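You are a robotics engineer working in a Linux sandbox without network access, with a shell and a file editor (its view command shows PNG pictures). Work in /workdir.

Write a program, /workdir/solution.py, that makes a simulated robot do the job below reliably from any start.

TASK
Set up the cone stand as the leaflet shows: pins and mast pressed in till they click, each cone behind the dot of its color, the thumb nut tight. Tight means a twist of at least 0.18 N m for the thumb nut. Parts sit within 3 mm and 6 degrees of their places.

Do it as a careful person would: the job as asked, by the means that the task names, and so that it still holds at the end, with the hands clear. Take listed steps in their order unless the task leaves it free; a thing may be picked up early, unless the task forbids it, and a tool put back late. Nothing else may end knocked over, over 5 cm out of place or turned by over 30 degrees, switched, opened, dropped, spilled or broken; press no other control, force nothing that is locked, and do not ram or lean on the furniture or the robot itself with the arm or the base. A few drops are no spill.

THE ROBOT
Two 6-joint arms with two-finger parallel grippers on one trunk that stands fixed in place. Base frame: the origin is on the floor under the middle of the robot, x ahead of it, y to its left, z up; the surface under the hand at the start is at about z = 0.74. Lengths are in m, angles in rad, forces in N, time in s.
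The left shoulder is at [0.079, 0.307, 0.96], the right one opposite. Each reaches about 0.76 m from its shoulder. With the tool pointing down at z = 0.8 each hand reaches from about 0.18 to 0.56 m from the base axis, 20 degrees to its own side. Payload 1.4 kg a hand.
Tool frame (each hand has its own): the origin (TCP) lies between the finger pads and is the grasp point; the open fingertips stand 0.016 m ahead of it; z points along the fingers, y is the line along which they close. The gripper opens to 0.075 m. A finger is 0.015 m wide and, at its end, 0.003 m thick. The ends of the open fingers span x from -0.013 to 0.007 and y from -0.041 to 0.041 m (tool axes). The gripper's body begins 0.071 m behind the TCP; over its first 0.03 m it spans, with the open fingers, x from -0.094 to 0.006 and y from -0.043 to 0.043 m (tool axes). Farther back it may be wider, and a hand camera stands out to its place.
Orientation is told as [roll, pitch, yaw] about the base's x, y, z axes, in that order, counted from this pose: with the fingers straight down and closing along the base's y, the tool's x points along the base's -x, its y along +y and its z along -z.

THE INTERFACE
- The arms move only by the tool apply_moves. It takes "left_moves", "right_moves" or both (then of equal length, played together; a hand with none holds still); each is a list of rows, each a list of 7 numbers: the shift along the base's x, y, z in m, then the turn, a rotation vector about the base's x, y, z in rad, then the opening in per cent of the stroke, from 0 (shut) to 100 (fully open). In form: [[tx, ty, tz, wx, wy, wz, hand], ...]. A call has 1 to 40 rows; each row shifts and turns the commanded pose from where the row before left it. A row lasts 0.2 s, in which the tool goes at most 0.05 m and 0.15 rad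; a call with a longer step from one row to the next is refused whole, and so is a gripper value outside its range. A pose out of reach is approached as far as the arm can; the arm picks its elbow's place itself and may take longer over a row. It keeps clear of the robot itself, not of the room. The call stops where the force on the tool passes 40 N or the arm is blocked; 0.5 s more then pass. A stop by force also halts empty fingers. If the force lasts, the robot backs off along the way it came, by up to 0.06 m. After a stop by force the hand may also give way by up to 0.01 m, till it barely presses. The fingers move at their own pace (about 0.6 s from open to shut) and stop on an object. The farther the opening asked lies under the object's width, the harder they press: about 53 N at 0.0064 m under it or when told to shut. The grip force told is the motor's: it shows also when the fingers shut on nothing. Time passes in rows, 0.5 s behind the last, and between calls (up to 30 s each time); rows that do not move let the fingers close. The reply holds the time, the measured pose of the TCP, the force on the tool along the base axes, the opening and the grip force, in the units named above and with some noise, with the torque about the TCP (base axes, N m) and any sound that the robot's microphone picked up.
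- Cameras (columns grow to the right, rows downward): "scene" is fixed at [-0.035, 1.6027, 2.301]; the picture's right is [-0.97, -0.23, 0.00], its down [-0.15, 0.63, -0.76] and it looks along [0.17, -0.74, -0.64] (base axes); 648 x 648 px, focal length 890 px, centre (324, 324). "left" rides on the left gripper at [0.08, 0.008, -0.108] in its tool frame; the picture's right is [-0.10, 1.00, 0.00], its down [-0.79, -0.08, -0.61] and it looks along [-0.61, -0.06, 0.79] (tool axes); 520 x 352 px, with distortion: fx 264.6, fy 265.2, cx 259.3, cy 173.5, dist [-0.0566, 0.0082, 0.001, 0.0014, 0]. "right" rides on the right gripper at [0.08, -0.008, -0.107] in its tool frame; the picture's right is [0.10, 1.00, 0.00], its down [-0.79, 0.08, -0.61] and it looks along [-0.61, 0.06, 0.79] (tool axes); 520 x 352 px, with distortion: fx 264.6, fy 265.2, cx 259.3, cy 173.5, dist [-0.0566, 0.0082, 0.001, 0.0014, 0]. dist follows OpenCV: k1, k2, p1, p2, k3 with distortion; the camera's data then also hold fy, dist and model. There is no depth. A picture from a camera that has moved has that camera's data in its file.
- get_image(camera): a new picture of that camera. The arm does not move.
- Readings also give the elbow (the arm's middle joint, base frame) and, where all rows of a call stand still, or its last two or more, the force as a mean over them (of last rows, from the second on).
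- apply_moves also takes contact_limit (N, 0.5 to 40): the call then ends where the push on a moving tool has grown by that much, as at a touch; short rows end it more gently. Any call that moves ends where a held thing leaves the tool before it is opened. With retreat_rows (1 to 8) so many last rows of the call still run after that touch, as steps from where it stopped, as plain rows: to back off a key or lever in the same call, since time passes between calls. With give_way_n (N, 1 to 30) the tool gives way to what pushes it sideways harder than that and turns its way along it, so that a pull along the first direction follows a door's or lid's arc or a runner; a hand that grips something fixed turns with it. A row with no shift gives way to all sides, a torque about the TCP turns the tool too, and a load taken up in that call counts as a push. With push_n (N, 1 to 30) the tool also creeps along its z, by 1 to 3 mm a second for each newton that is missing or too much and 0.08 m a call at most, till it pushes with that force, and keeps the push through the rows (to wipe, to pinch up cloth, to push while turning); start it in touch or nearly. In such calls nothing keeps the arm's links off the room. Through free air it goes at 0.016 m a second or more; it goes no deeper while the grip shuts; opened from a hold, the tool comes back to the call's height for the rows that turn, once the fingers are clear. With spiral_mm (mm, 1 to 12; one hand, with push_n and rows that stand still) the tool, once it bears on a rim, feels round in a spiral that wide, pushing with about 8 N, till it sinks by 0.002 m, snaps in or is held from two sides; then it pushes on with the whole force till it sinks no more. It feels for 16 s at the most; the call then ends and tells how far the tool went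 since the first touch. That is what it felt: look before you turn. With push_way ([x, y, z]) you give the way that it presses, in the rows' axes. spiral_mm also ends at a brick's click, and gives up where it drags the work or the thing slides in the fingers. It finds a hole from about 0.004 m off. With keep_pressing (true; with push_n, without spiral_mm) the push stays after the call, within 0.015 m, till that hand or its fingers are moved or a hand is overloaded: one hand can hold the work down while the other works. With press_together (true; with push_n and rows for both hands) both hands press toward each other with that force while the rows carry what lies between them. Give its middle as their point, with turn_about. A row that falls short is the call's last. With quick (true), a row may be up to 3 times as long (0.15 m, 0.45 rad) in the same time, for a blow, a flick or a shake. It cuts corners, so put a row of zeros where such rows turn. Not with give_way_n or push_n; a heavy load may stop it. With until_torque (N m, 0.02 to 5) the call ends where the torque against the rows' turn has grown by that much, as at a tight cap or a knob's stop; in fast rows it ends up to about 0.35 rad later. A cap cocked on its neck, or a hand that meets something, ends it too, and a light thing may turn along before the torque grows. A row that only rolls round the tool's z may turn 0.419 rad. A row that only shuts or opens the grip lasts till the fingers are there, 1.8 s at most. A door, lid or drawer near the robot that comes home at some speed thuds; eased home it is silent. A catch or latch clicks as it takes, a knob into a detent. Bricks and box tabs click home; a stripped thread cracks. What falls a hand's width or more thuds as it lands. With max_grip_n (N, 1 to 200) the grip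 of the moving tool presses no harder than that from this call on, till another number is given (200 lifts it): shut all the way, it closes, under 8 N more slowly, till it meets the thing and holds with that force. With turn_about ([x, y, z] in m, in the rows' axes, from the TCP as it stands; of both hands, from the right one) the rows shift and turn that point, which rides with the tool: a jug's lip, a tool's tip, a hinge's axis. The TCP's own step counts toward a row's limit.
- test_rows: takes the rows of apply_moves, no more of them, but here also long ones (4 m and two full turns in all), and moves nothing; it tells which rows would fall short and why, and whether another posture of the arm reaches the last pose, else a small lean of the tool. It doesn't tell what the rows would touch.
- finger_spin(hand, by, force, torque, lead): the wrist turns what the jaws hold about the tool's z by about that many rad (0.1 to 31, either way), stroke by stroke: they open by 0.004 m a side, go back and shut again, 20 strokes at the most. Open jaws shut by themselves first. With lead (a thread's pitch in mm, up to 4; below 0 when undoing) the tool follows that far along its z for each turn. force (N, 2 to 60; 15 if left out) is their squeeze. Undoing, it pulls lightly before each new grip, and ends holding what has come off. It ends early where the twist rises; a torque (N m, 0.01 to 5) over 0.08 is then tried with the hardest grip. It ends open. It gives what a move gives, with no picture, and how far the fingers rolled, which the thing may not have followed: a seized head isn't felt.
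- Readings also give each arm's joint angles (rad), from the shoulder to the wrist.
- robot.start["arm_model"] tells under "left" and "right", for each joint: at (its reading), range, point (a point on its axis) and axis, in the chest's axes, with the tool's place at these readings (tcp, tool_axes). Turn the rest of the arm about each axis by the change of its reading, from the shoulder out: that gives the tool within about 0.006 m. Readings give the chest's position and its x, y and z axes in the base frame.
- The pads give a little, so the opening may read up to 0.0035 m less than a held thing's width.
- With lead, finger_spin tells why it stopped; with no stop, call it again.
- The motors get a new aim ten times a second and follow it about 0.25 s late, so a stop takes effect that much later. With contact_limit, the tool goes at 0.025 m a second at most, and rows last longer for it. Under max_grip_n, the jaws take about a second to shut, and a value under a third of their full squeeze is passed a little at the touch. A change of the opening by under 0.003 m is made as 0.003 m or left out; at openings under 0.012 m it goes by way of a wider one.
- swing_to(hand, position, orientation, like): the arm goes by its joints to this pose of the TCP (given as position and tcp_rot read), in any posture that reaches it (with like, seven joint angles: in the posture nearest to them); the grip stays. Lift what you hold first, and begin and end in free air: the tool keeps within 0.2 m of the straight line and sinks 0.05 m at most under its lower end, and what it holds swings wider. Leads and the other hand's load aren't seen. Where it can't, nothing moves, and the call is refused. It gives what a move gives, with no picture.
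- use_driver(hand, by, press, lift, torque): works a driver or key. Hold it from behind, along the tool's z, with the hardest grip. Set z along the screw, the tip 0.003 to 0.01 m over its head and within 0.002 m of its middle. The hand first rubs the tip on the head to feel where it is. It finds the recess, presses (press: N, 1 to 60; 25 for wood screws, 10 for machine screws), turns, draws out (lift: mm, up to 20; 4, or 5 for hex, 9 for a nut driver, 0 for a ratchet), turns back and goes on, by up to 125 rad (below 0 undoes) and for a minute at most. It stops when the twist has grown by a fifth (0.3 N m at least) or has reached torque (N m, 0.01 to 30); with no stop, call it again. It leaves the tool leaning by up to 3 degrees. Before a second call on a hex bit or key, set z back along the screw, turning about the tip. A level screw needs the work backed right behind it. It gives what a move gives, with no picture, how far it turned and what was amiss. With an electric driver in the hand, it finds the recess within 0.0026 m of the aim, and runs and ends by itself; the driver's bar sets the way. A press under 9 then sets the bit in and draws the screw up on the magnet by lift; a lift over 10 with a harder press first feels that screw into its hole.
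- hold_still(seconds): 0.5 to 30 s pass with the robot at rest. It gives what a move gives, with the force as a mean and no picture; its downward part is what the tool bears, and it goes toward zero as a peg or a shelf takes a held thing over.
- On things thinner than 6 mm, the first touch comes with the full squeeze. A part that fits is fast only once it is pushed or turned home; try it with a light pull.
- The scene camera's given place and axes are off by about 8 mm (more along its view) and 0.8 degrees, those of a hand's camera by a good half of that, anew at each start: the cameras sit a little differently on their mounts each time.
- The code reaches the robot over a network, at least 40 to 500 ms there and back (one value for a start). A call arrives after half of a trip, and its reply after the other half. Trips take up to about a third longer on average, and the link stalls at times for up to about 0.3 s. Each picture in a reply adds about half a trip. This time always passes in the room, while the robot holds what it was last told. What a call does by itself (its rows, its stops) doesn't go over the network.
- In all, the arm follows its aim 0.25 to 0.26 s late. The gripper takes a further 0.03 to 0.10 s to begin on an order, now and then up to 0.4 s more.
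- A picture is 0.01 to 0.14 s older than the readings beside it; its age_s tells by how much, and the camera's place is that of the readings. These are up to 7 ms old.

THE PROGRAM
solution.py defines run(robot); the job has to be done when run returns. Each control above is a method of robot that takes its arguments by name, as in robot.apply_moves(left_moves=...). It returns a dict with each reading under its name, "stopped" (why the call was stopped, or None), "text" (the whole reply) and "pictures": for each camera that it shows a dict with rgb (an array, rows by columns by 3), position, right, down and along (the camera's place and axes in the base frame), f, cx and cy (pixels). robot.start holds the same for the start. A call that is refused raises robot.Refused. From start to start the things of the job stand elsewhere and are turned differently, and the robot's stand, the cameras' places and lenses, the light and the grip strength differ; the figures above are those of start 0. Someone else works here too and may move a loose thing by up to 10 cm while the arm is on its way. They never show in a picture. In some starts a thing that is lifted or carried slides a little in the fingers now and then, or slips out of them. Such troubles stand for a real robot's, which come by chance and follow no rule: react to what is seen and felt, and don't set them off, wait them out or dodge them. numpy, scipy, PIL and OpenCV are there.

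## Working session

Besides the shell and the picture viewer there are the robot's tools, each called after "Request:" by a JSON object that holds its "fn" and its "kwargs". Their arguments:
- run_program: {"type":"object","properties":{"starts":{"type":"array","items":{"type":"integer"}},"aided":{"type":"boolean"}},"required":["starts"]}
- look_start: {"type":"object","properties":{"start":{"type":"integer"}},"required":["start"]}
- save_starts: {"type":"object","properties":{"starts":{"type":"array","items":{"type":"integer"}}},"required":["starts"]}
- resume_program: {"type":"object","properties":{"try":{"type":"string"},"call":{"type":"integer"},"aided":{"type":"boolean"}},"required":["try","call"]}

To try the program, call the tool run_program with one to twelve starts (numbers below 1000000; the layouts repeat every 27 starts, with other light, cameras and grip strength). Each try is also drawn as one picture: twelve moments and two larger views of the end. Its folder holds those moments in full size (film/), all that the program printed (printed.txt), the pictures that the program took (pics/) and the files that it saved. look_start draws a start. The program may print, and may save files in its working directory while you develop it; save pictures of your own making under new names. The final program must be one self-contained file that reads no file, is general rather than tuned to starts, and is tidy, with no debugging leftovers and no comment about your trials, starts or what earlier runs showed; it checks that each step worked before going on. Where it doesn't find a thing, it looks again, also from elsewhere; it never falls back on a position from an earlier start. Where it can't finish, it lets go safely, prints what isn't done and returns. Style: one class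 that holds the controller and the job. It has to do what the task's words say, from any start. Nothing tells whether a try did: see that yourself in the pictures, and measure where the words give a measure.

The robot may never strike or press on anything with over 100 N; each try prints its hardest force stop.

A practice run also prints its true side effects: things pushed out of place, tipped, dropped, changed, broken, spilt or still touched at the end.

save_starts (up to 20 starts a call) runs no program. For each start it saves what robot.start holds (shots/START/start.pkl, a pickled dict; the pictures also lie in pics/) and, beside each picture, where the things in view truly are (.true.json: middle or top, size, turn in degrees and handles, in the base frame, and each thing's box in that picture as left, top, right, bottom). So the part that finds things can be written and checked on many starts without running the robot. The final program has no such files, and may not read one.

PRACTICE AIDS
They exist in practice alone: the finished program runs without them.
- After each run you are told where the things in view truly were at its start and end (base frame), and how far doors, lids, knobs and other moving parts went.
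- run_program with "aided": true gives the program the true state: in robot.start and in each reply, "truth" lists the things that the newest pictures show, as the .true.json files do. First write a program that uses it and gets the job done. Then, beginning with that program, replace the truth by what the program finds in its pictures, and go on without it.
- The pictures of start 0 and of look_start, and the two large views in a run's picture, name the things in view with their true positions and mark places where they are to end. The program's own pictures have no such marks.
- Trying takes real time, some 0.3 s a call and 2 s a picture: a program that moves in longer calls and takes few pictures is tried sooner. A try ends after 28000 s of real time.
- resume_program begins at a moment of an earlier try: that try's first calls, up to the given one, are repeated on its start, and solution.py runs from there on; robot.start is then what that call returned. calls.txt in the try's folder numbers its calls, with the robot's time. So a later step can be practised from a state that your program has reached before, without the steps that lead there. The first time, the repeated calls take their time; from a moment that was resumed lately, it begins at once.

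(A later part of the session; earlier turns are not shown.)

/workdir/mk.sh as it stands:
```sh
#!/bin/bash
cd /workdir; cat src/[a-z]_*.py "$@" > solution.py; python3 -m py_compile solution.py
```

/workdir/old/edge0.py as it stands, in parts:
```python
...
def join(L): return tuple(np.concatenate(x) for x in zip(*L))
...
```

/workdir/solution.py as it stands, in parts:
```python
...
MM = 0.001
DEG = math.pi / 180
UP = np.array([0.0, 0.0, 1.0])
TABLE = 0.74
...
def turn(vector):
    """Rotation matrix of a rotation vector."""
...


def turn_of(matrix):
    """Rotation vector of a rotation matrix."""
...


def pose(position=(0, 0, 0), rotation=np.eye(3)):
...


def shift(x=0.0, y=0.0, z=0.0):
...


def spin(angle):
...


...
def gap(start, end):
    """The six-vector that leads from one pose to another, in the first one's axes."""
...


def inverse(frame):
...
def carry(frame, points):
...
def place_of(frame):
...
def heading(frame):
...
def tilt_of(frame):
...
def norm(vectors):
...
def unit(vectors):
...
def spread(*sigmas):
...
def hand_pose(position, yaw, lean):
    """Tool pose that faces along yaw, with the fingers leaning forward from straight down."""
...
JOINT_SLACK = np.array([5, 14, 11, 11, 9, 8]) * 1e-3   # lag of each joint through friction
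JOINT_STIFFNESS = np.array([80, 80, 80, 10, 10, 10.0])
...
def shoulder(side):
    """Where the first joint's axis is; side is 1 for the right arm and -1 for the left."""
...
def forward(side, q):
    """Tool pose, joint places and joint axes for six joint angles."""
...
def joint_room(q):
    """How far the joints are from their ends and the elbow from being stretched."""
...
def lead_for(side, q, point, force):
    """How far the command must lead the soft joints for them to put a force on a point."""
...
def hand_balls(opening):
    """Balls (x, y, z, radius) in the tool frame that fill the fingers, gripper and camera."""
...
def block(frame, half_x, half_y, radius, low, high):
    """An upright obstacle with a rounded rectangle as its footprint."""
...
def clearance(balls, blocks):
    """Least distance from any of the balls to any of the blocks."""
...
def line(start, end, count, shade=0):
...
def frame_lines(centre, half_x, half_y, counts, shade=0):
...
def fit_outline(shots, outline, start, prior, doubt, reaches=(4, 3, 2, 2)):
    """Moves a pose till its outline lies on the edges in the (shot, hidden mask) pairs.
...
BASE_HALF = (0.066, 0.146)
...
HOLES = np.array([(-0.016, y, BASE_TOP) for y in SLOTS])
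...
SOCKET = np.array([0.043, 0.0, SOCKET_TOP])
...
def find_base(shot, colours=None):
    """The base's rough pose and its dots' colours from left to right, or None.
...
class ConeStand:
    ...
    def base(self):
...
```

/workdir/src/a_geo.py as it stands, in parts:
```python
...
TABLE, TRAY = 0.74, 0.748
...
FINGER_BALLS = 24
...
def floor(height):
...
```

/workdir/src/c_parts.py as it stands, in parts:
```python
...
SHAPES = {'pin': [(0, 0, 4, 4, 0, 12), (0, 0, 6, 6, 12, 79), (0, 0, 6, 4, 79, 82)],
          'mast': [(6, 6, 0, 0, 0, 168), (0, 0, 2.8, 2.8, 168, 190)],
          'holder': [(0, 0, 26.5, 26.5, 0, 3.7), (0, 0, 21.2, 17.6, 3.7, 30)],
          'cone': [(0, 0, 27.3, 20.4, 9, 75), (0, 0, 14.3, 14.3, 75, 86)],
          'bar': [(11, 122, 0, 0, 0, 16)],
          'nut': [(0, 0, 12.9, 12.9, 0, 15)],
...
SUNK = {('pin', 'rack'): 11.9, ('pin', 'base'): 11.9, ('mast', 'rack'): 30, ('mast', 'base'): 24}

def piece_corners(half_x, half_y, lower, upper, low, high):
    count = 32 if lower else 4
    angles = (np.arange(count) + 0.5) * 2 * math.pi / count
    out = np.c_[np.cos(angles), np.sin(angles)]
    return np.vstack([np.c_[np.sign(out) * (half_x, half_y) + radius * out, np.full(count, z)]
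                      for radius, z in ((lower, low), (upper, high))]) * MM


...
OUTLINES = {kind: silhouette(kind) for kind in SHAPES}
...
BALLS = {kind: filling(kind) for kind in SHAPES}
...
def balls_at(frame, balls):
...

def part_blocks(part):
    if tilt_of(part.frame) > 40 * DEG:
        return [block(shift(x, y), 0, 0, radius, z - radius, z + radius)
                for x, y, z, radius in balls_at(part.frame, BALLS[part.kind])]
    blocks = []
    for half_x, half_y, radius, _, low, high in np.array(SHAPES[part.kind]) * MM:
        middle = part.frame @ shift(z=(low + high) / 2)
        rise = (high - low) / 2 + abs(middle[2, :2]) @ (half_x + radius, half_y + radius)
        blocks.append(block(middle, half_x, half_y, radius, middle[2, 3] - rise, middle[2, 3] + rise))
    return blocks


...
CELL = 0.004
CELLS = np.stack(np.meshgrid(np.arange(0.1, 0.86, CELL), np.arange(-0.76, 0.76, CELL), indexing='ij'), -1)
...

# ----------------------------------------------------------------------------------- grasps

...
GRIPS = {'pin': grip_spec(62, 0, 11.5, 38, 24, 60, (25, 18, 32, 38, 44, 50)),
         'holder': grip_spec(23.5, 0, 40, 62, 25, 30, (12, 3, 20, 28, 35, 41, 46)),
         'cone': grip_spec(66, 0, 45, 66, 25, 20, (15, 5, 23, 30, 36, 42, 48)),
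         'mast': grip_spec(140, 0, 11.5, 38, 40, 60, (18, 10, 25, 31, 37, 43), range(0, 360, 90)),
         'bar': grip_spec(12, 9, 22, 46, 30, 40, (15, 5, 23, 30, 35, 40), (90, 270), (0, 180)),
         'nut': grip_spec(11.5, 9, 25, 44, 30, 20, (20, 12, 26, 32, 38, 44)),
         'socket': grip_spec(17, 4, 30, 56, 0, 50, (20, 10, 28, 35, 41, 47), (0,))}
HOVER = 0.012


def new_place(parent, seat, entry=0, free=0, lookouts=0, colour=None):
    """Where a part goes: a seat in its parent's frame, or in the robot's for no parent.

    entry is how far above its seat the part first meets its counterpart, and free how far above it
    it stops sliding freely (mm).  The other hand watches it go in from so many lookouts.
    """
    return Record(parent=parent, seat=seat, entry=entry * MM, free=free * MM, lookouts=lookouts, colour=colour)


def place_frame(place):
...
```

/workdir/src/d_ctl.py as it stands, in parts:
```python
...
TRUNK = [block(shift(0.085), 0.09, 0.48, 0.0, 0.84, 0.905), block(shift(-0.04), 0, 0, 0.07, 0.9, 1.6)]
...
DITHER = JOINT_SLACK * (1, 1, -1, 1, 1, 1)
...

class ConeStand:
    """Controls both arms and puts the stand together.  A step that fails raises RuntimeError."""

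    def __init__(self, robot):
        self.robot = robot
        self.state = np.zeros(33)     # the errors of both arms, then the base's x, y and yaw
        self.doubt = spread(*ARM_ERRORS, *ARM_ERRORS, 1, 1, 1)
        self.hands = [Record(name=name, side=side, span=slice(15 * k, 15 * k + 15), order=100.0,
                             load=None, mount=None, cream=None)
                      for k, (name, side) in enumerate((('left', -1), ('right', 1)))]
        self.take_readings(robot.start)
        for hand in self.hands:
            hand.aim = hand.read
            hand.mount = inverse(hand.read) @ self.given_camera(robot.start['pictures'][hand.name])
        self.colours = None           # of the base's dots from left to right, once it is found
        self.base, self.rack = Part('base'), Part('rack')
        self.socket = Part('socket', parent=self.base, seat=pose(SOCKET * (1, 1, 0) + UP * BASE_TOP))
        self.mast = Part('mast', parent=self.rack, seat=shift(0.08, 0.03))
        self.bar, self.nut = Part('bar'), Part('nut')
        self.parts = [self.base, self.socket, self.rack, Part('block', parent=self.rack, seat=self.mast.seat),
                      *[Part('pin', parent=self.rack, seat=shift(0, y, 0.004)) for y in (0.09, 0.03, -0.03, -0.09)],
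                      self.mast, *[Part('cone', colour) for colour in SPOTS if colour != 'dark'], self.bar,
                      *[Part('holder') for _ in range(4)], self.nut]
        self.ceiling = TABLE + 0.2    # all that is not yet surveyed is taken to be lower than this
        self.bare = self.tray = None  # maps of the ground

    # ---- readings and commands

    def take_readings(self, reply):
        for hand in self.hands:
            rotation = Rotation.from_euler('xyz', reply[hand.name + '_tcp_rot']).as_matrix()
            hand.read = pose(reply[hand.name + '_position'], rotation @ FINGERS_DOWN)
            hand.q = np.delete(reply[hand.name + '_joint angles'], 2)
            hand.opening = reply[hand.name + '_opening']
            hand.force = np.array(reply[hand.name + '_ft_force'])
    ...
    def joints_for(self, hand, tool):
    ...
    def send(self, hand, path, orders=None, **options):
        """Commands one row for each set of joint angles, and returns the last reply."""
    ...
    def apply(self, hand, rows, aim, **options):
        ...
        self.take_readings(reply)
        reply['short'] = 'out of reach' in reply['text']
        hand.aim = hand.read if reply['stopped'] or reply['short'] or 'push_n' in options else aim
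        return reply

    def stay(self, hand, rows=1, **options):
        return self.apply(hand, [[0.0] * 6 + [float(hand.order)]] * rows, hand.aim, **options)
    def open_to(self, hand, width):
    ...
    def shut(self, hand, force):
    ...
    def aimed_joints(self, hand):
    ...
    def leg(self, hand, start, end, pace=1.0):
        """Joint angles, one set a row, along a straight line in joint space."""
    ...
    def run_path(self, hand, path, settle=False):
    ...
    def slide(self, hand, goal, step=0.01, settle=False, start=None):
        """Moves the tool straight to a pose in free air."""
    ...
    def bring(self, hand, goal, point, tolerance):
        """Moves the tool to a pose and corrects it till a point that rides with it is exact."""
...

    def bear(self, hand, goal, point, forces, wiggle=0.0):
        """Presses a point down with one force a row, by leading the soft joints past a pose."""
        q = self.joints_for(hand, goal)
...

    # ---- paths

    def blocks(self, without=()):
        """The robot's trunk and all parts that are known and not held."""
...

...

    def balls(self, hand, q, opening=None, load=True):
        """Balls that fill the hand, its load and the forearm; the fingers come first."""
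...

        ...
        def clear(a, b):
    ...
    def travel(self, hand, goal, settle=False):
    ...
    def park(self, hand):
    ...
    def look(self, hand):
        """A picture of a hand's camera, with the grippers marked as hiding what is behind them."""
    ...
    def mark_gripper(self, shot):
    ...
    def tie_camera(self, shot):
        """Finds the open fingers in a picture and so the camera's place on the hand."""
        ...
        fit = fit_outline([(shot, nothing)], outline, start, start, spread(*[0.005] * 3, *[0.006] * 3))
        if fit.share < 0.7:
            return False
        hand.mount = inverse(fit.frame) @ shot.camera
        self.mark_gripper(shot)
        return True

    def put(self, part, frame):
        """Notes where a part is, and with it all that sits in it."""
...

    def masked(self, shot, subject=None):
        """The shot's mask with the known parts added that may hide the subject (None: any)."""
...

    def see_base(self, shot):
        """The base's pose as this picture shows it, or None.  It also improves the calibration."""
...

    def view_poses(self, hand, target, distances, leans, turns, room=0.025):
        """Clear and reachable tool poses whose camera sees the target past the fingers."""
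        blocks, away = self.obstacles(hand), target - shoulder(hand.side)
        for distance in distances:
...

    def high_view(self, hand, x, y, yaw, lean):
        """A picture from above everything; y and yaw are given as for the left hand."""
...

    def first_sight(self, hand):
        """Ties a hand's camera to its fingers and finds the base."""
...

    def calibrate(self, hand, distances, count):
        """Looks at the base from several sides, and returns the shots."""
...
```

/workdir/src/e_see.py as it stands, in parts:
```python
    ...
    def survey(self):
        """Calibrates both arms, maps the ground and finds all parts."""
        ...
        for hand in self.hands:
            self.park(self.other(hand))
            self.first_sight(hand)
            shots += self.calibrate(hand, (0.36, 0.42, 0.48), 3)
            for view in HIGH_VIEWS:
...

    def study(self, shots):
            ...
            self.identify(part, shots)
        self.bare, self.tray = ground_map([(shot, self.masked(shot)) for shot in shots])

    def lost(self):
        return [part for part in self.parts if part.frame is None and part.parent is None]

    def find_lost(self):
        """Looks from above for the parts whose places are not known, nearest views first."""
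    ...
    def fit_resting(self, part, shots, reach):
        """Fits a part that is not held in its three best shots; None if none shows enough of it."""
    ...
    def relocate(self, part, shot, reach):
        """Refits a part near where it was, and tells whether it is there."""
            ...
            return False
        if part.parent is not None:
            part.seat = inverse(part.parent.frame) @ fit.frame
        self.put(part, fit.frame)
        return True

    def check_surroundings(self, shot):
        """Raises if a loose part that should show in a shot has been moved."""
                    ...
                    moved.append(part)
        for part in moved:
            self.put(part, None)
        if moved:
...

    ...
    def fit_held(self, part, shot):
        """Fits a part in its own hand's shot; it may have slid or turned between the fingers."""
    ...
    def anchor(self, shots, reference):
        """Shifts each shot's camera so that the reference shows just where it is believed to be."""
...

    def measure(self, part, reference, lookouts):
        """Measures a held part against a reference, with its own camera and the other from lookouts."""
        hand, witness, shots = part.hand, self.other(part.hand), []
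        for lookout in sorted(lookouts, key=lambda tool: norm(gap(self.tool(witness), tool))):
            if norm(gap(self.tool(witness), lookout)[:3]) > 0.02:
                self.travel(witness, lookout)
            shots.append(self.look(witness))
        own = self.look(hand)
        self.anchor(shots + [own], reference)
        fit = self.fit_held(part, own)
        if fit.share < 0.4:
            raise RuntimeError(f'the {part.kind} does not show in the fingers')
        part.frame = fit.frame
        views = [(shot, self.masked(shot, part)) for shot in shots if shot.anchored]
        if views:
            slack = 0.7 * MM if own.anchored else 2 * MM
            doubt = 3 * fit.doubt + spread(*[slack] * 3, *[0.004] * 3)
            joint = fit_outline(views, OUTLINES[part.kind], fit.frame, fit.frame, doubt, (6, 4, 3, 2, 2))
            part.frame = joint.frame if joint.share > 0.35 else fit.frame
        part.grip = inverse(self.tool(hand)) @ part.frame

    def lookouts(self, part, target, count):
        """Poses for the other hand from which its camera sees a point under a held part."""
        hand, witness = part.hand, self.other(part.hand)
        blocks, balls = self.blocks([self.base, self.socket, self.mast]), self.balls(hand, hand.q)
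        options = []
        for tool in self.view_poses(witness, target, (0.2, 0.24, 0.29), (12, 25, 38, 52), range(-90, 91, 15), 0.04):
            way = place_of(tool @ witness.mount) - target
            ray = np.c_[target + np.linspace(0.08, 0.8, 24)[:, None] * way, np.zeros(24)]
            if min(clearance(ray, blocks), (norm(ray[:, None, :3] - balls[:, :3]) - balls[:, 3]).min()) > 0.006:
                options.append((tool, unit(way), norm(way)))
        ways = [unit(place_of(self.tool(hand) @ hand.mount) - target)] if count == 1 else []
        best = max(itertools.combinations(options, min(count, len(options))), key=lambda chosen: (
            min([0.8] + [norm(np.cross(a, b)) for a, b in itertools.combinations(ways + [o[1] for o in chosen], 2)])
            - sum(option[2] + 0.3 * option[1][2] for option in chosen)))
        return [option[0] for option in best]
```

View /workdir/v/a.png

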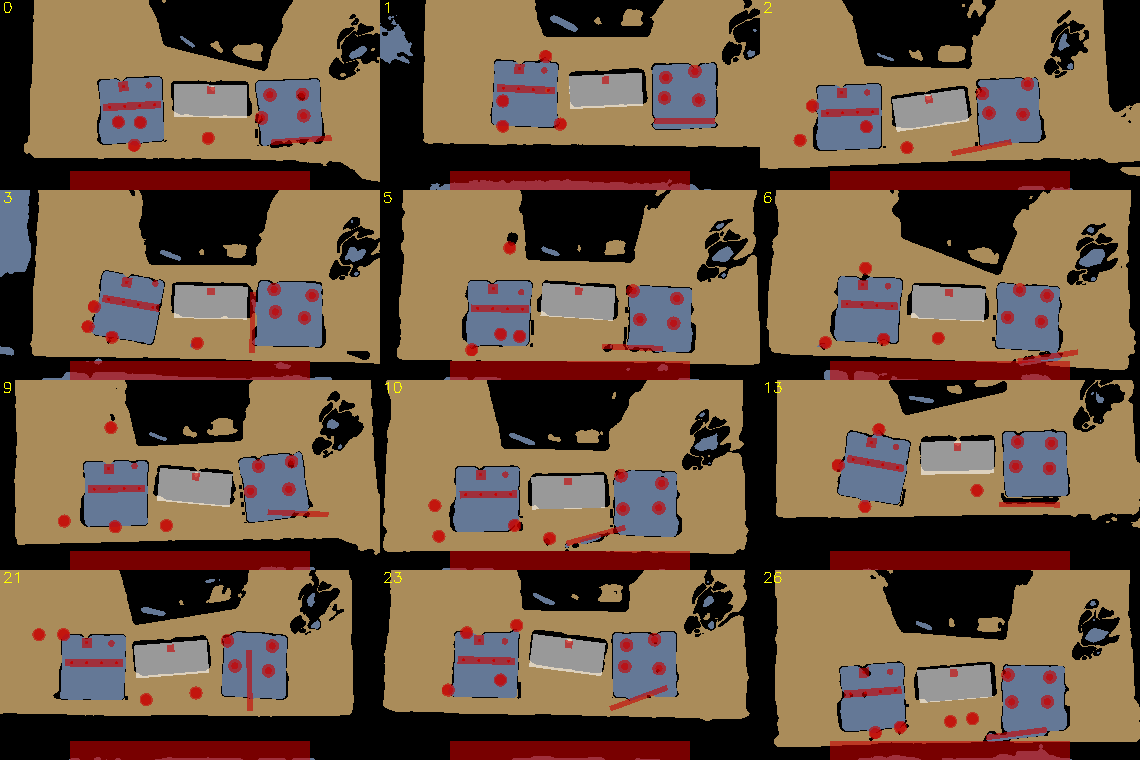

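```bash
cd /workdir; cat > src/g_job.py <<'E'

    # ---- taking a part

    def take(self, plan):
        """Takes a part and lifts it; the hand follows it by sight on its way in."""
        part, hand, spec = plan.part, plan.hand, GRIPS[plan.part.kind]
        self.park(self.other(hand))
        self.open_to(hand, spec.wide)
        self.travel(hand, self.grasp_pose(part, plan.way) @ shift(z=-0.09))
        for back in (0.045, 0.0):
            self.sight(plan, 0.012)
            self.slide(hand, self.grasp_pose(part, plan.way) @ shift(z=-back), settle=True)
        self.sight(plan, 0.005)
        goal = self.grasp_pose(part, plan.way)
        if norm(place_of(goal) - place_of(self.tool(hand))) > 1.5 * MM:
            self.bring(hand, goal, place_of(goal), 1.5 * MM)
        grip = inverse(self.tool(hand)) @ part.frame
        self.shut(hand, spec.force)
        if not 0.7 * spec.width < hand.opening < spec.width + 0.007:
            raise RuntimeError(f'the fingers did not close on the {part.kind}')
        part.hand, hand.load, part.grip = hand, part, between_pads(part, grip)
        if spec.lift:
            part.parent = None
            self.slide(hand, shift(z=spec.lift) @ self.tool(hand), 0.006)
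            self.measure(part, None, [])

    def sight(self, plan, reach):
        """Makes sure by a picture that the part is where it was, and that the grasp has room."""
        part, shot = plan.part, self.look(plan.hand)
        if part.done or part is self.socket:
            self.see_base(shot)
        self.check_surroundings(shot)
        if not self.relocate(part, shot, reach):
            self.forget(part)
            raise RuntimeError(f'the {part.kind} is not where it was')
        if self.taking(plan.hand, part, plan.way, *self.surroundings(part), least=0.01) == 0:
            raise RuntimeError(f'there is no room to take the {part.kind} that way')

    # ---- setting a part down

    def deliver(self, part, place):
        """Carries a held part to its place, fits it there and lets go."""
        hand, eases = part.hand, self.settings(part.hand, part, part.grip, place)
        low, high = self.widest_stroke(eases) if part is self.nut and place.parent else (0, 0)
        angle = (high if high > low else max(eases, key=eases.get)) * DEG

        def goal(height=0.0):
            return shift(z=height) @ place_frame(place) @ spin(angle) @ inverse(part.grip)

        reference = place.parent and (self.base if place.parent.kind == 'bar' and False else place.parent)
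        self.travel(hand, next(goal(place.entry + rise) for rise in (0.045, 0.03, HOVER)
                               if rise == HOVER or joint_room(self.joints(hand, goal(place.entry + rise))) > 0.04))
        lookouts = self.lookouts(part, place, goal())
        self.measure(part, reference, lookouts[:1])
        self.travel(hand, goal(place.entry + HOVER), True)
        for offset in PECKS:
            self.line_up(part, place, goal, lookouts)
            if self.work_down(part, place, shift(*offset) @ goal()):
                break
            self.slide(hand, shift(z=place.entry + 0.004 - self.height(part, place)) @ self.tool(hand), 0.004)
        else:
            raise RuntimeError(f'the {part.kind} does not go in')
        if place.parent is self.base and part.kind in ('pin', 'mast'):
            self.press_home(part, place, goal())
        elif high > low:
            self.screw_down(part, place, low * DEG, high * DEG)
        self.release(part, place)

    def height(self, part, place):
        """How far a held part is above its seat."""
        return (self.tool(part.hand) @ part.grip)[2, 3] - place_frame(place)[2, 3]

    def line_up(self, part, place, goal, lookouts):
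        """Brings a held part exactly over its place, just above where it will touch."""
        for attempt in range(4):
            self.measure(part, place.parent, lookouts)
            wanted = goal(place.entry + 3 * MM)
            miss = gap(wanted @ part.grip, part.frame)
            if norm(miss[:2]) < place.slack and abs(miss[2]) < 2 * MM and norm(miss[3:]) < 1.5 * DEG:
                return
            if norm(miss[:2]) > 0.01:
                self.travel(part.hand, goal(place.entry + HOVER))
            self.bring(part.hand, wanted, carry(wanted, place_of(part.grip)), 0.4 * MM)
            if not lookouts and attempt:
                return

    def work_down(self, part, place, goal):
        """Lowers a part with a light, shaking push; tells whether it went as far as it slides freely."""
        hand, stalls = part.hand, 0
        while stalls < 3:
            before = self.height(part, place)
            aim = max(before - (0.007 if before > place.entry - 0.015 else 0.012), place.free - 2 * MM)
            self.bear(hand, shift(z=aim) @ goal, part, [2 + stalls] * 7, 1.0 + 0.5 * stalls)
            if self.height(part, place) < place.free + 0.5 * MM:
                return True
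            stalls = 0 if self.height(part, place) < before - 1.5 * MM else stalls + 1
        self.unload(part, place, goal, 4)
        return self.height(part, place) < place.free + 2 * MM

    def unload(self, part, place, goal, force):
        """Takes a push off a part, slowly."""
        rest = self.height(part, place) + force * GIVE
        self.bear(part.hand, shift(z=rest) @ goal, part, np.linspace(force, 0, 3 + force // 6))

    def press_home(self, part, place, goal):
        """Presses harder and harder till the part clicks."""
        self.clicked = False
        for force in range(8, 53, 4):
            aim = self.height(part, place) - 2 * MM
            self.bear(part.hand, shift(z=aim) @ goal, part, np.linspace(force - 4, force, 3))
            if self.clicked:
                break
        self.bear(part.hand, shift(z=-1 * MM) @ goal, part, np.linspace(force, 0, 3 + force // 6))
        if not self.clicked:
            raise RuntimeError(f'the {part.kind} did not click')

    def screw_down(self, nut, place, low, high):
        """Turns the nut clockwise, stroke by stroke, till it is tight."""
        hand, height, turned, free = nut.hand, place.free, 0.0, []

        def swing(start, end, push=0.0):
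            """Turns the hand about the stud; returns the twist that it reads at the end."""
            angles = np.linspace(start, end, int(abs(end - start) / 0.12) + 2)
            tools = [place_frame(place) @ shift(z=height) @ spin(angle) @ inverse(nut.grip) for angle in angles]
            joints = [self.joints_for(hand, tool) for tool in tools]
            path = [q + 0.85 * JOINT_SLACK * np.clip((q - before) / 0.004, -1, 1)
                    + lead_for(hand.side, q, place_of(place_frame(place)), -UP * push)
                    for before, q in zip(joints, joints[1:])]
            self.run_path(hand, self.leg(hand, self.aimed_joints(hand), path[0])[:-1] + path + path[-1:] * 2)
            lag = turn_of(self.tool(hand) @ inverse(tools[-1]))[2]
            return (hand.torque[2] + lag * JOINT_STIFFNESS[5]) / 2

        def regrip(start, end, force):
            self.open_to(hand, GRIPS['nut'].width + 0.012)
            swing(start, end)
            self.shut(hand, force)
            self.check_hold(hand)

        while True:
            twist = swing(high, low, 3.0 if turned < 2 * math.pi else 0.0)
            turned += high - low
            height = max(0.0, place.free - PITCH * turned / (2 * math.pi))
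            if height < 2.5 * MM and twist > np.median(free) + 0.1:
                break
            if turned > 2 * math.pi * (place.free / PITCH + 4):
                raise RuntimeError('the nut does not get tight')
            free += [twist] * (height > 1.5 * MM)
            regrip(low, high, GRIPS['nut'].force)
        height, at, start = 0.0, low, min(high, low + 45 * DEG)
        for force in (28, 28, 34, 40, 48, 60):
            regrip(at, start, force)
            for at, before in zip(np.linspace(start, low, 4)[1:], np.linspace(start, low, 4)):
                if swing(before, at) - np.median(free) > TIGHT:
                    return
        raise RuntimeError('the nut does not get tight enough')

    def release(self, part, place):
        """Lets go of a part, backs off and checks that it has stayed."""
        hand = part.hand
        self.open_to(hand, hand.opening + 0.014)
        part.hand = hand.load = None
        part.parent, part.seat, part.done = place.parent, place.seat, place.parent not in (None, self.rack)
        self.put(part, place_frame(place))
        self.slide(hand, self.tool(hand) @ shift(z=-0.05))
        self.confirm(part, self.look(hand))

    def confirm(self, part, shot):
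        if not part.done:
            if not self.relocate(part, shot, 0.008):
                self.forget(part)
            return
        self.anchor([shot], self.base)
        fit = self.fit_resting(part, [shot], 0.004)
        self.note('confirm', part.kind, shot.anchored, fit and round(fit.share, 2), fit and gap(part.frame, fit.frame) * 1000)

    # ---- bringing the base within reach

    def base_goal(self):
        """Where the base can be pulled to, between the trays and on the table; None if it may stay."""
        start = self.base.frame
        rim = frame_lines(0 * UP, *BASE_HALF, (16, 8))[:, :3]
        trays = cv2.dilate(np.uint8(self.tray), np.ones((7, 7), np.uint8))
        for pull in np.arange(start[0, 3] - NEAR_ENOUGH + 0.035, 0.034, -0.005):
            for side in (0.0, 0.007, -0.007, 0.014, -0.014, 0.021, -0.021):
                goal = shift(-pull, side) @ start
                swept = np.vstack([carry(shift(-pull * share, side * share) @ start, rim) for share in (0.4, 0.7, 1)])
                front = carry(goal, line((-0.06, -0.13, 0), (-0.06, 0.13, 0), 20)[:, :3])
                if not on_map(trays, swept).any() and on_map(self.bare, front).mean() > 0.8:
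                    return goal
        return None

    def bring_base_near(self):
        """Pulls the base toward the robot if the arms could not reach over its mast."""
        while (goal := self.base_goal()) is not None:
            swept = [block(frame, *BASE_HALF, 0.0, TABLE, TABLE + 0.1)
                     for frame in (goal, shift(*(place_of(goal) + place_of(self.base.frame)) / 2) @ spin(heading(goal)))]
            loose = [part for part in self.parts if part.kind in ('holder', 'cone', 'bar', 'nut') and not part.done
                     and clearance(balls_at(part.frame, BALLS[part.kind]), swept) < 0.008]
            if loose:
                plan = self.spare_plan(loose[0], [], swept)
                self.take(plan)
                self.deliver(plan.part, plan.place)
            else:
                self.pull_base(goal)

    def pull_base(self, goal):
        handles = [self.socket] * (not self.mast.done) + [part for part in self.parts if part.done and part.kind != 'bar']
        move, plans = goal @ inverse(self.base.frame), []
        for handle in handles:
            for (name, _), (ease, way) in self.takings(handle).items():
                hand = self.hands[name == 'right']
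                if ease > 0 and joint_room(self.joints(hand, move @ self.grasp_pose(handle, way))) > 0.05:
                    plans.append(Record(part=handle, hand=hand, way=way, ease=ease - 3 * abs(handle.seat[1, 3])))
        if not plans:
            raise RuntimeError('the base cannot be pulled nearer')
        plan = max(plans, key=lambda plan: plan.ease)
        hand, before = plan.hand, self.base.frame
        self.take(plan, lift=False)
        plan.part.hand = hand.load = None
        if norm(gap(before, self.base.frame)[:2]) < 0.01:
            start = self.tool(hand)
            try:
                self.slide(hand, move @ start, 0.005, settle=True)
            finally:
                self.state[30:32] += (place_of(self.tool(hand)) - place_of(start))[:2]
                self.put(self.base, shift(*self.state[30:32], TABLE) @ spin(self.state[32]))
        self.open_to(hand, GRIPS[plan.part.kind].wide)
        self.slide(hand, self.tool(hand) @ shift(z=-0.06))
        self.find_base(hand)

    # ---- the job

    def places(self, kind):
        """The places for a kind that are still empty."""
        places = {
            'pin': [new_place(self.base, pose(hole - UP * 0.012), 12, 4, 1, 0.6) for hole in HOLES],
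            'holder': [new_place(self.base, pose(hole), 70, 0, 1, 1.0) for hole in HOLES],
            'cone': [new_place(self.base, pose(hole + UP * 0.0035), 66, 0, 1, 1.5, colour)
                     for hole, colour in zip(HOLES, self.colours)],
            'mast': [new_place(self.base, pose(SOCKET - UP * 0.024), 24, 5, 2, 0.6)],
            'bar': [new_place(self.mast, shift(z=0.162), 28, 0, 2, 0.6)],
            'nut': [new_place(self.bar, shift(z=0.016), 12, 6.5, 1, 0.6)]}[kind]
        return [place for place in places if not any(
            part.kind == kind and part.done and norm(place_of(part.frame) - place_of(place_frame(place))) < 0.02
            for part in self.parts)]

    def fit_next(self, kind):
        """Fits one more part of a kind, or moves one to where it can be taken better."""
        places = self.places(kind)
        held = next((hand.load for hand in self.hands if hand.load), None)
        if held is None:
            self.bring_base_near()
            plan = self.next_plan([part for part in self.parts if part.kind == kind and not part.done], places)
            if plan.ease < 0.2:
                plan = self.spare_plan(plan.part, [place for place in places if place.colour == plan.part.colour])
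            self.take(plan)
            held, places = plan.part, [plan.place]
        options = [(max(self.settings(held.hand, held, held.grip, place).values()), place) for place in places
                   if held.kind == kind and (place.parent is None or place.colour == held.colour)]
        ease, place = max(options, key=lambda option: option[0], default=(0, None))
        self.deliver(held, place if ease > 0 else self.spare_place(held))

    def check_hold(self, hand):
        """Raises if the hand's load has left the fingers."""
        part = hand.load
        if part is not None and hand.order == 0 and hand.opening < 0.6 * GRIPS[part.kind].width:
            part.frame = self.tool(hand) @ part.grip
            part.hand = hand.load = None
            self.forget(part)
            raise RuntimeError(f'the {part.kind} has left the fingers')

    def recover(self):
        """Frees both hands from whatever they touch, and looks for the base and for lost parts."""
        for hand in self.hands:
            self.stay(hand, 2)
            self.check_hold(hand)
            tool = self.tool(hand)
            if hand.load is not None:
                ways = [shift(z=rise) @ tool for rise in (0.08, 0.05, 0.03)]
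            else:
                self.open_to(hand, max(hand.opening + 0.012, 0.02))
                ways = [tool @ shift(z=-back) for back in (0.06, 0.03)]
            ways = [way for way in ways if joint_room(self.joints(hand, way)) > 0.01]
            if ways and clearance(self.balls(hand, hand.q), self.obstacles(hand)) < 0.02:
                self.slide(hand, ways[0], 0.006)
        self.find_base(min(self.hands, key=lambda hand: hand.load is not None))
        self.find_lost()

    def persist(self, step, *arguments):
        """Does a step; if it fails, recovers and does it again."""
        for attempt in range(ATTEMPTS):
            try:
                if attempt:
                    self.recover()
                return step(*arguments)
            except (RuntimeError, self.robot.Refused) as trouble:
                print(f'Trouble: {trouble}.')
        raise RuntimeError('a step keeps failing')

    def let_go(self):
        """Sets down what is held and takes both hands clear."""
        for hand in self.hands:
            if hand.load is not None:
                self.deliver(hand.load, self.spare_place(hand.load))
        for hand in self.hands:
            self.park(hand)

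    def run(self):
        try:
            self.survey()
            for kind in ORDER:
                for _ in range(12):
                    if self.places(kind):
                        self.persist(self.fit_next, kind)
                if self.places(kind):
                    raise RuntimeError(f'a {kind} cannot be fitted')
        except RuntimeError as trouble:
            print(f'Giving up: {trouble}.')
        self.persist(self.let_go)
        missing = [part.kind for part in self.parts if part.kind in ORDER and not part.done]
        print('Not fitted: ' + ', '.join(missing) if missing else 'The cone stand is set up.')


def run(robot):
    ConeStand(robot).run()
E
python3 - <<'E'
import re
s=open('/workdir/src/g_job.py').read()
s=s.replace('''    def take(self, plan):
        """Takes a part and lifts it; the hand follows it by sight on its way in."""''','''    def grasp(self, plan):
        """Closes the fingers on a part, which they follow by sight on their way in; returns its grip."""''')
s=s.replace('''        part.hand, hand.load, part.grip = hand, part, between_pads(part, grip)
        if spec.lift:
            part.parent = None
            self.slide(hand, shift(z=spec.lift) @ self.tool(hand), 0.006)
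            self.measure(part, None, [])
''','''        return between_pads(part, grip)

    def take(self, plan):
        part, hand = plan.part, plan.hand
        part.grip = self.grasp(plan)
        part.hand, hand.load, part.parent = hand, part, None
        self.slide(hand, shift(z=GRIPS[part.kind].lift) @ self.tool(hand), 0.006)
        self.measure(part, None, [])
''')
s=s.replace('''        self.take(plan, lift=False)
        plan.part.hand = hand.load = None
''','''        self.grasp(plan)
''')
s=s.replace('''        reference = place.parent and (self.base if place.parent.kind == 'bar' and False else place.parent)
''','').replace('self.measure(part, reference, lookouts[:1])','self.measure(part, place.parent, lookouts[:1])')
s=s.replace("self.find_base(","self.seek_base(")
open('/workdir/src/g_job.py','w').write(s)

s=open('/workdir/src/c_parts.py').read()
s=s.replace('''def new_place(parent, seat, entry=0, free=0, lookouts=0, colour=None):''','''def between_pads(part, grip):
    """A part's pose in the tool's frame after the closing pads have squared and centred it."""
    height = shift(z=GRIPS[part.kind].height)
    point, up = carry(grip, place_of(height)) * (1, 0, 1), unit(grip[:3, 2] * (1, 0, 1))
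    across = unit(np.cross(up, grip[:3, 0]))
    if SHAPES[part.kind][0][0]:
        across = max((0, 1, 0), (0, -1, 0), np.cross(up, (0, 1, 0)), np.cross(up, (0, -1, 0)), key=across.dot)
    return pose(point, np.c_[np.cross(across, up), across, up]) @ inverse(height)


def new_place(parent, seat, entry=0, free=0, lookouts=0, slack=3, colour=None):''')
s=s.replace('''it stops sliding freely (mm).  The other hand watches it go in from so many lookouts.
    """
    return Record(parent=parent, seat=seat, entry=entry * MM, free=free * MM, lookouts=lookouts, colour=colour)''','''it stops sliding freely.  The other hand watches from so many lookouts while it is lined up to
    within the slack (all in mm).
    """
    return Record(parent=parent, seat=seat, entry=entry * MM, free=free * MM, lookouts=lookouts,
                  slack=slack * MM, colour=colour)''')
s=s.replace('''HOVER = 0.012
''','''HOVER = 0.012
PECKS = np.array([(0, 0), (0, 0), (1, 0), (-1, 0), (0, 1), (0, -1), (1.3, 1.3), (-1.3, -1.3), (1.3, -1.3),
                  (-1.3, 1.3)]) * MM
''')
s=s.replace('''# ----------------------------------------------------------------------------------- grasps''','''def on_map(layer, points):
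    index = np.clip(np.round((points[:, :2] - CELLS[0, 0]) / CELL), 0, np.array(layer.shape) - 1).astype(int)
    return layer[index[:, 0], index[:, 1]]


def clutter_blocks(known, behind):
    """Blocks along the rims of whatever hides the ground behind a line, such as the leaflet."""
    unknown = cv2.morphologyEx(np.uint8(~known), cv2.MORPH_OPEN, np.ones((9, 9), np.uint8))
    inner = cv2.erode(unknown, np.ones((7, 7), np.uint8))
    rim = (inner > cv2.erode(inner, np.ones((13, 13), np.uint8))) & (CELLS[..., 0] > behind)
    return [block(shift(x, y), 0, 0, 0.02, TABLE, TABLE + 0.17) for x, y in CELLS[::6, ::6][rim[::6, ::6]]
            if math.hypot(x - 0.06, abs(y) - 0.3) < 0.8]


# ----------------------------------------------------------------------------------- grasps''')
open('/workdir/src/c_parts.py','w').write(s)

s=open('/workdir/src/d_ctl.py').read()
s=s.replace('''

class ConeStand:''','''GIVE = 0.35 * MM        # how far the readings sink for each newton that the hand presses with
ORDER = ('pin', 'holder', 'cone', 'mast', 'bar', 'nut')
NEAR_ENOUGH = 0.44      # with the base's middle at this x the arms reach over its mast
PITCH, TIGHT = 1 * MM, 0.26
ATTEMPTS = 6


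class ConeStand:''')
s=s.replace('''        self.bare = self.tray = None  # maps of the ground
''','''        self.bare = self.tray = None  # maps of the ground
        self.clutter = []
        self.clicked = False
''')
s=s.replace("load=None, mount=None, cream=None)","load=None, mount=None, tied=False, cream=None)")
s=s.replace('''        reply['short'] = 'out of reach' in reply['text']
''','''        reply['short'] = 'out of reach' in reply['text']
        self.clicked |= any(word in row for row in reply['text'].split('\\n') if row.startswith('heard')
                            for word in ('snap', 'click'))
''')
a=s.index('    def bear(');b=s.index('    # ---- paths')
s=s[:a]+'''    def bear(self, hand, goal, part, forces, wiggle=0.0):
        """Presses a held part down with one force a row, by leading the soft joints past a pose."""
        q, point = self.joints_for(hand, goal), carry(goal, place_of(part.grip))
        path = [q + lead_for(hand.side, q, point, -UP * force)
                + wiggle * DITHER * (-1) ** k * (k < len(forces) - 1) for k, force in enumerate(forces)]
        self.send(hand, self.leg(hand, self.aimed_joints(hand), path[0])[:-1] + path)
        self.check_hold(hand)

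'''+s[b:]
a=s.index('    def blocks(');b=s.index('    def balls(')
s=s[:a]+'''    def part_blocks(self, without=()):
        """All parts that are known and not held."""
        return [piece for part in self.parts if part.frame is not None and part.hand is None
                and part not in without for piece in blocks_of(part)]

    def blocks(self, without=()):
        return TRUNK + self.clutter + self.part_blocks(without)

    def arm_blocks(self, hand, q):
        """Blocks round an arm, with the room that the robot keeps between its arms."""
        flange, places, _ = forward(hand.side, q)
        limb = [*np.linspace(places[2], places[3], 5), *np.linspace(places[4], carry(flange, (-0.044, 0, -0.08)), 3)]
        balls = np.vstack([self.balls(hand, q)[::2], np.c_[limb, np.full(8, 0.075)]])
        return [block(shift(x, y), 0, 0, radius + 0.01, z - radius, z + radius) for x, y, z, radius in balls]

    def obstacles(self, hand):
        """All that a hand has to keep clear of, the table and the other arm included."""
        other = self.other(hand)
        return np.array(self.blocks() + [floor(self.ceiling)] + self.arm_blocks(other, other.q))

'''+s[b:]
s=s.replace('''        hand.mount = inverse(fit.frame) @ shot.camera
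        self.mark_gripper(shot)
        return True''','''        hand.mount, hand.tied = inverse(fit.frame) @ shot.camera, True
        self.mark_gripper(shot)''').replace('''        if fit.share < 0.7:
            return False
        hand.mount, hand.tied = inverse(fit.frame) @ shot.camera, True
        self.mark_gripper(shot)''','''        if fit.share > 0.7:
            hand.mount, hand.tied = inverse(fit.frame) @ shot.camera, True
            self.mark_gripper(shot)''')
a=s.index('    def first_sight(');b=s.index('    def calibrate(')
s=s[:a]+'''    def seek_base(self, hand):
        """Looks for the base from above; at first this also ties the camera to the open fingers."""
        self.park(self.other(hand))
        for view in ((0.34, 0.1, -20, 12), (0.28, 0.1, -20, 2), (0.37, 0.1, -20, 24), (0.35, 0.0, -20, 16),
                     (0.27, 0.0, -10, 8), (0.3, 0.2, -45, 10)):
            shot = self.high_view(hand, *view)
            if not hand.tied:
                self.tie_camera(shot)
            if hand.tied and self.see_base(shot) is not None:
                return
        raise RuntimeError(f'the {hand.name} camera does not find the base')

'''+s[b:]
s=s.replace('''    def masked(self, shot''','''    def forget(self, part):
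        """Notes that a loose part's place is no longer known."""
        if not part.done and part is not self.socket:
            self.put(part, part.frame)
            self.put(part.parent if part.parent is self.rack else part, None)

    def masked(self, shot''')
open('/workdir/src/d_ctl.py','w').write(s)

s=open('/workdir/src/c_parts.py').read()
s=s.replace('def part_blocks(part)','def blocks_of(part)')
open('/workdir/src/c_parts.py','w').write(s)

s=open('/workdir/src/e_see.py').read()
s=s.replace('''            self.park(self.other(hand))
            self.first_sight(hand)
''','''            self.seek_base(hand)
''')
s=s.replace('''for shot in shots])

    def lost(self):
        return [part for part in self.parts if part.frame is None and part.parent is None]''','''for shot in shots])
        self.clutter = clutter_blocks(self.bare | self.tray, self.base.frame[0, 3] + 0.12)

    def lost(self):
        return [part for part in self.parts if part.frame is None and part.parent is None]''')
s=s.replace('''        if part.parent is not None:
            part.seat = inverse(part.parent.frame) @ fit.frame
        self.put(part, fit.frame)
        return True''','''        if part.parent is self.rack:
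            part.seat = inverse(part.parent.frame) @ fit.frame
        self.put(part, fit.frame)
        return True''')
s=s.replace('''        for part in moved:
            self.put(part, None)''','''        for part in moved:
            self.forget(part)''')
a=s.index('    def measure(')
s=s[:a]+'''    def measure(self, part, reference, lookouts):
        """Measures a held part against a reference, with its own camera and the other from lookouts."""
        hand, witness, shots = part.hand, self.other(part.hand), []
        for lookout in sorted(lookouts, key=lambda tool: norm(gap(self.tool(witness), tool))):
            if norm(gap(self.tool(witness), lookout)[:3]) > 0.02:
                self.travel(witness, lookout)
            shots.append(self.look(witness))
        self.check_hold(hand)
        own = self.look(hand)
        own.anchored = False
        if reference in (self.base, self.mast, self.bar):
            self.anchor(shots + [own], reference)
            if not any(shot.anchored for shot in shots + [own]):
                raise RuntimeError(f'the {reference.kind} does not show where it was')
        fit = self.fit_held(part, own)
        if fit.share < 0.4:
            raise RuntimeError(f'the {part.kind} does not show in the fingers')
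        part.frame = fit.frame
        views = [(shot, self.masked(shot, part)) for shot in shots if shot.anchored]
        if views:
            slack = 0.7 * MM if own.anchored else 2 * MM
            doubt = 3 * fit.doubt + spread(*[slack] * 3, *[0.004] * 3)
            joint = fit_outline(views, OUTLINES[part.kind], fit.frame, fit.frame, doubt, (6, 4, 3, 2, 2))
            part.frame = joint.frame if joint.share > 0.35 else fit.frame
        self.note('measure', part.kind, [int(s.anchored) for s in shots + [own]], f'own {fit.share:.2f}/{fit.hits}',
                  views and f'joint {joint.share:.2f}/{joint.hits} d {(place_of(joint.frame) - place_of(fit.frame)) * 1000}',
                  'grip', gap(part.grip, inverse(self.tool(hand)) @ part.frame) * ((1000,) * 3 + (57,) * 3))
        part.grip = inverse(self.tool(hand)) @ part.frame

    def lookouts(self, part, place, seated):
        """Poses for the other hand from which its camera sees a held part meet its place."""
        if not place.lookouts:
            return []
        hand, witness = part.hand, self.other(part.hand)
        target = carry(place_frame(place), UP * place.entry)
        hover = self.joints_for(hand, shift(z=place.entry + 3 * MM) @ seated)
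        arm = self.arm_blocks(hand, hover) + self.arm_blocks(hand, self.joints_for(hand, seated))
        blocks = self.part_blocks([self.base, self.socket, place.parent])
        balls, options = self.balls(hand, hover, load=False), []
        for tool in self.view_poses(witness, target, (0.2, 0.24, 0.29), (12, 25, 38, 52), range(-90, 91, 15), 0.035, arm):
            way = place_of(tool @ witness.mount) - target
            ray = np.c_[target + np.linspace(0.08, 0.8, 24)[:, None] * way, np.zeros(24)]
            if min(clearance(ray, blocks), (norm(ray[:, None, :3] - balls[:, :3]) - balls[:, 3]).min()) > 0.004:
                options.append((tool, unit(way), norm(way)))
        own = [unit(carry(self.tool(hand, hover), place_of(hand.mount)) - target)] * (place.lookouts == 1)
        best = max(itertools.combinations(options, min(place.lookouts, len(options))), key=lambda chosen: (
            min([0.8] + [norm(np.cross(a, b)) for a, b in itertools.combinations(own + [o[1] for o in chosen], 2)])
            - sum(option[2] + 0.3 * option[1][2] for option in chosen)))
        return [option[0] for option in best]
'''
open('/workdir/src/e_see.py','w').write(s)

s=open('/workdir/src/d_ctl.py').read()
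s=s.replace('''leans, turns, room=0.025):
        """Clear and reachable tool poses whose camera sees the target past the fingers."""
        blocks, away = self.obstacles(hand), target - shoulder(hand.side)''','''leans, turns, room=0.025, keep_out=()):
        """Clear and reachable tool poses whose camera sees the target past the fingers."""
        blocks, away = np.array([*self.obstacles(hand), *keep_out]), target - shoulder(hand.side)''')
open('/workdir/src/d_ctl.py','w').write(s)
E
cat > src/f_plan.py <<'E'

    # ---- planning a grasp

    def grasp_pose(self, part, way):
        """The tool's pose for taking a part.

        A way gives the hand's azimuth in the part's frame, its lean, its roll, and the share of the
        part's tilt that it follows.
        """
        spec, tipped = GRIPS[part.kind], np.cross(UP, part.frame[:3, 2])
        level = turn(-unit(tipped) * tilt_of(part.frame) * (1 - way.follow * (tilt_of(part.frame) > 5 * DEG)))
        frame = pose(carry(part.frame, UP * spec.height), level @ part.frame[:3, :3])
        tool = (frame @ spin(way.azimuth) @ pose(rotation=turn((way.roll, 0, 0)))
                @ hand_pose((0, 0, 0), 0, way.lean) @ shift(z=-spec.ahead))
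        tips = balls_at(tool, hand_balls(spec.wide)[:FINGER_BALLS])
        return pose(frame[:3, 2] * max(0.0, TABLE + 2 * MM - (tips[:, 2] - tips[:, 3]).min())) @ tool

    def ease(self, hand, tools, opening, others, own, least=0.15):
        """Up to 1: how much room the joints and the hand have at all of some poses; 0 if too little.

        Only the gripper's body has to keep clear of the blocks called own.
        """
        poses = []
        for tool in tools:
            poses.append(self.joints(hand, tool))
            if joint_room(poses[-1]) < 0.25 * least:
                return 0.0
        worst = 1.0
        for q in poses:
            balls = self.balls(hand, q, opening, False)
            worst = min(worst, joint_room(q) / 0.2, clearance(balls, others) / 0.015,
                        clearance(balls[FINGER_BALLS:], own) / 0.015)
            if worst < least:
                return 0.0
        return worst * (1 - 0.04 * abs(poses[0][5]) - 0.1 * abs(poses[0][4] - math.pi / 2))

    def surroundings(self, part, place=None):
        """The blocks of other things, and those of a part and of what it sits in or goes into."""
        parent = part.parent if place is None else place.parent
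        spot = (part.frame if place is None else place_frame(place))[:2, 3]
        near = [p for p in self.parts if p is part or p.frame is not None and parent is not None and (
            p is self.base is parent or p.kind != 'rack' and norm(p.frame[:2, 3] - spot) < 0.01)]
        own = [piece for p in near if p is not part or place is None for piece in blocks_of(p)]
        return np.array(self.blocks(near)), np.array([floor(TRAY - 0.004)] + own)

    def taking(self, hand, part, way, others, own, least=0.15):
        spec, tool = GRIPS[part.kind], self.grasp_pose(part, way)
        tools = [tool, shift(z=spec.lift) @ tool, tool @ shift(z=-0.045), tool @ shift(z=-0.09)]
        return self.ease(hand, tools, spec.wide, others, own, least)

    def takings(self, part):
        """For each hand's name and lean: the ease of the best way to take a part, and that way."""
        spec, blocks, found = GRIPS[part.kind], self.surroundings(part), {}
        fits = [(1, 0)] + [(0.5, 0), (0, 0)] * (tilt_of(part.frame) > 5 * DEG)
        fits += [(1, roll) for roll in (-9, 9, -17, 17) if part.parent is None]
        for hand, lean in itertools.product(self.hands, spec.leans):
            best = 0.0, None
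            for follow, roll in fits:
                worth = 1 - (abs(roll) + (1 - follow) * tilt_of(part.frame) / DEG) / 30
                for azimuth in spec.azimuths if worth > best[0] else ():
                    way = Record(azimuth=azimuth * DEG, lean=lean * DEG, follow=follow, roll=roll * DEG)
                    best = max(best, (worth * self.taking(hand, part, way, *blocks), way), key=lambda pair: pair[0])
            found[hand.name, lean] = best
        return found

    def settings(self, hand, part, grip, place):
        """The ease of setting a part down at a place, for each turn about the place's z."""
        spec, blocks, eases = GRIPS[part.kind], self.surroundings(part, place), {}
        for angle in spec.turns:
            tool = place_frame(place) @ spin(angle * DEG) @ inverse(grip)
            tools = [tool, shift(z=place.entry + HOVER) @ tool, tool @ shift(z=-0.05)]
            eases[angle] = self.ease(hand, tools, spec.width + 0.014, *blocks)
        return eases

    @staticmethod
    def widest_stroke(eases):
        """The longest run of turns (degrees, lowest and highest) that are all easy."""
        runs = [list(run) for easy, run in itertools.groupby(range(-360, 360, 15), lambda a: eases[a % 360] > 0.35)
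                if easy]
        longest = max(runs, key=len, default=[0])
        return longest[0], longest[-1]

    def leavings(self, part, place):
        """For each hand's name and lean: the ease of the best way to set a part down at a place."""
        spec, found = GRIPS[part.kind], {}
        for hand, lean in itertools.product(self.hands, spec.leans):
            tool = hand_pose(UP * spec.height, spec.azimuths[0] * DEG, lean * DEG) @ shift(z=-spec.ahead)
            eases = self.settings(hand, part, inverse(tool), place)
            if part is self.nut and place.parent:
                low, high = self.widest_stroke(eases)
                found[hand.name, lean] = min(1.0, (high - low) / 165) * (high - low >= 30)
            else:
                found[hand.name, lean] = max(eases.values())
        return found

    def pair_up(self, part, place, takings, leavings):
        """The best plan that takes a part to a place; its ease is 0 if there is none."""
        def ease(key):
            return min(takings[key][0], leavings[key]) * (1 - 0.012 * abs(key[1] - GRIPS[part.kind].leans[0]))

        key = max(takings, key=ease)
        return Record(part=part, place=place, hand=self.hands[key[0] == 'right'], way=takings[key][1], ease=ease(key))

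    def next_plan(self, parts, places):
        """Shares places out among parts and chooses what to do first: far places before near ones."""
        takings = [self.takings(part) for part in parts]
        leavings = [self.leavings(parts[0], place) for place in places]
        table = [[self.pair_up(part, place, taking, leaving) for place, leaving in zip(places, leavings)]
                 for part, taking in zip(parts, takings)]
        choices = [[row[k] for row, k in zip(table, order)] for order in itertools.permutations(range(len(places)))]
        plans = max((plans for plans in choices if all(p.part.colour == p.place.colour for p in plans)),
                    key=lambda plans: sum(math.log(plan.ease + 0.01) for plan in plans))
        return max(plans, key=lambda plan: (
            min(plan.ease, 0.4), round(norm(place_of(place_frame(plan.place)) - shoulder(plan.hand.side)), 2),
            plan.ease))

    def spare_places(self, part, keep_out=()):
        """Places on free, level ground where a part can be set down, the best first."""
        half_x, half_y, radius = np.array(SHAPES[part.kind][0][:3]) * MM
        reach = [int(size / CELL) * 2 + 1 for size in (half_x + radius + 0.008, 0.8 * half_y + radius + 0.008)]
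        blocks, spots = np.array(self.clutter + self.part_blocks([part]) + list(keep_out)), []
        for ground, height in ((self.bare, TABLE), (self.tray, TRAY)):
            level = cv2.erode(np.uint8(ground), np.ones(reach, np.uint8))[::3, ::3] > 0
            for x, y in CELLS[::3, ::3][level]:
                away = math.hypot(x - 0.06, abs(y) - 0.3)
                if 0.24 < away < 0.55:
                    room = clearance(balls_at(shift(x, y, height), BALLS[part.kind]), blocks)
                    if room > 0.012:
                        spots.append((abs(away - 0.36) + 0.25 * abs(y) + 0.2 * norm(part.frame[:2, 3] - (x, y))
                                      - 4 * min(room, 0.045), x, y, height))
        chosen = []
        for _, *spot in sorted(spots):
            if len(chosen) < 20 and all(norm(np.subtract(spot, other)) > 0.045 for other in chosen):
                chosen.append(spot)
        return [new_place(None, shift(*spot)) for spot in chosen]

    def spare_place(self, part):
        """Where a held part can be put for now: a free hole of the rack, or the ground."""
        if part.kind in RACK_SEATS:
            taken = [other.seat for other in self.parts if other.parent is self.rack and other.kind == part.kind]
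            places = [new_place(self.rack, seat, SUNK[part.kind, 'rack'], 2, 0, 1.0) for seat in RACK_SEATS[part.kind]
                      if all(norm(place_of(seat) - place_of(other)) > 0.02 for other in taken)]
        else:
            places = self.spare_places(part)
        for place in places:
            if max(self.settings(part.hand, part, part.grip, place).values()) > 0:
                return place
        raise RuntimeError(f'there is no place to put the {part.kind} down')

    def spare_plan(self, part, places, keep_out=()):
        """A plan that sets a part down on the ground, from where it can reach one of its places."""
        takings, onward = self.takings(part), [self.leavings(part, place) for place in places]
        origin, best = part.frame, None
        for place in self.spare_places(part, keep_out) if part.kind not in RACK_SEATS else ():
            plan = self.pair_up(part, place, takings, self.leavings(part, place))
            if plan.ease > (best.ease if best else 0) and places:
                part.frame = place.seat
                again = self.takings(part)
                plan.ease = min(plan.ease, max(self.pair_up(part, None, again, leaving).ease for leaving in onward))
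                part.frame = origin
            if best is None or plan.ease > best.ease:
                best = plan
            if best.ease > 0.55:
                break
        if best is None or best.ease == 0:
            raise RuntimeError(f'there is no way to move the {part.kind}')
        return best
E
python3 - <<'E'
s=open('/workdir/src/c_parts.py').read()
s=s.replace('''

def piece_corners''','''RACK_SEATS = {'pin': [shift(0, y, 0.004) for y in (0.09, 0.03, -0.03, -0.09)], 'mast': [shift(0.08, 0.03)]}


def piece_corners''',1)
s=s.replace("(18, 10, 25, 31, 37, 43), range","(18, 10, 25, 31, 37, 43, 49), range").replace("(15, 5, 23, 30, 35, 40), (90","(15, 5, 23, 30, 35, 40, 44), (90")
open('/workdir/src/c_parts.py','w').write(s)
s=open('/workdir/src/d_ctl.py').read()
s=s.replace("seat=shift(0.08, 0.03))","seat=RACK_SEATS['mast'][0])").replace("seat=shift(0, y, 0.004)) for y in (0.09, 0.03, -0.03, -0.09)]","seat=seat) for seat in RACK_SEATS['pin']]")
s=s.replace('''    # ---- readings and commands
''','''    def note(self, *words):
        pass

    # ---- readings and commands
''')
open('/workdir/src/d_ctl.py','w').write(s)
E
./mk.sh && python3 -m pyflakes solution.py 2>/dev/null | head; wc solution.py
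```

```text
 1908 11874 95692 solution.py
```

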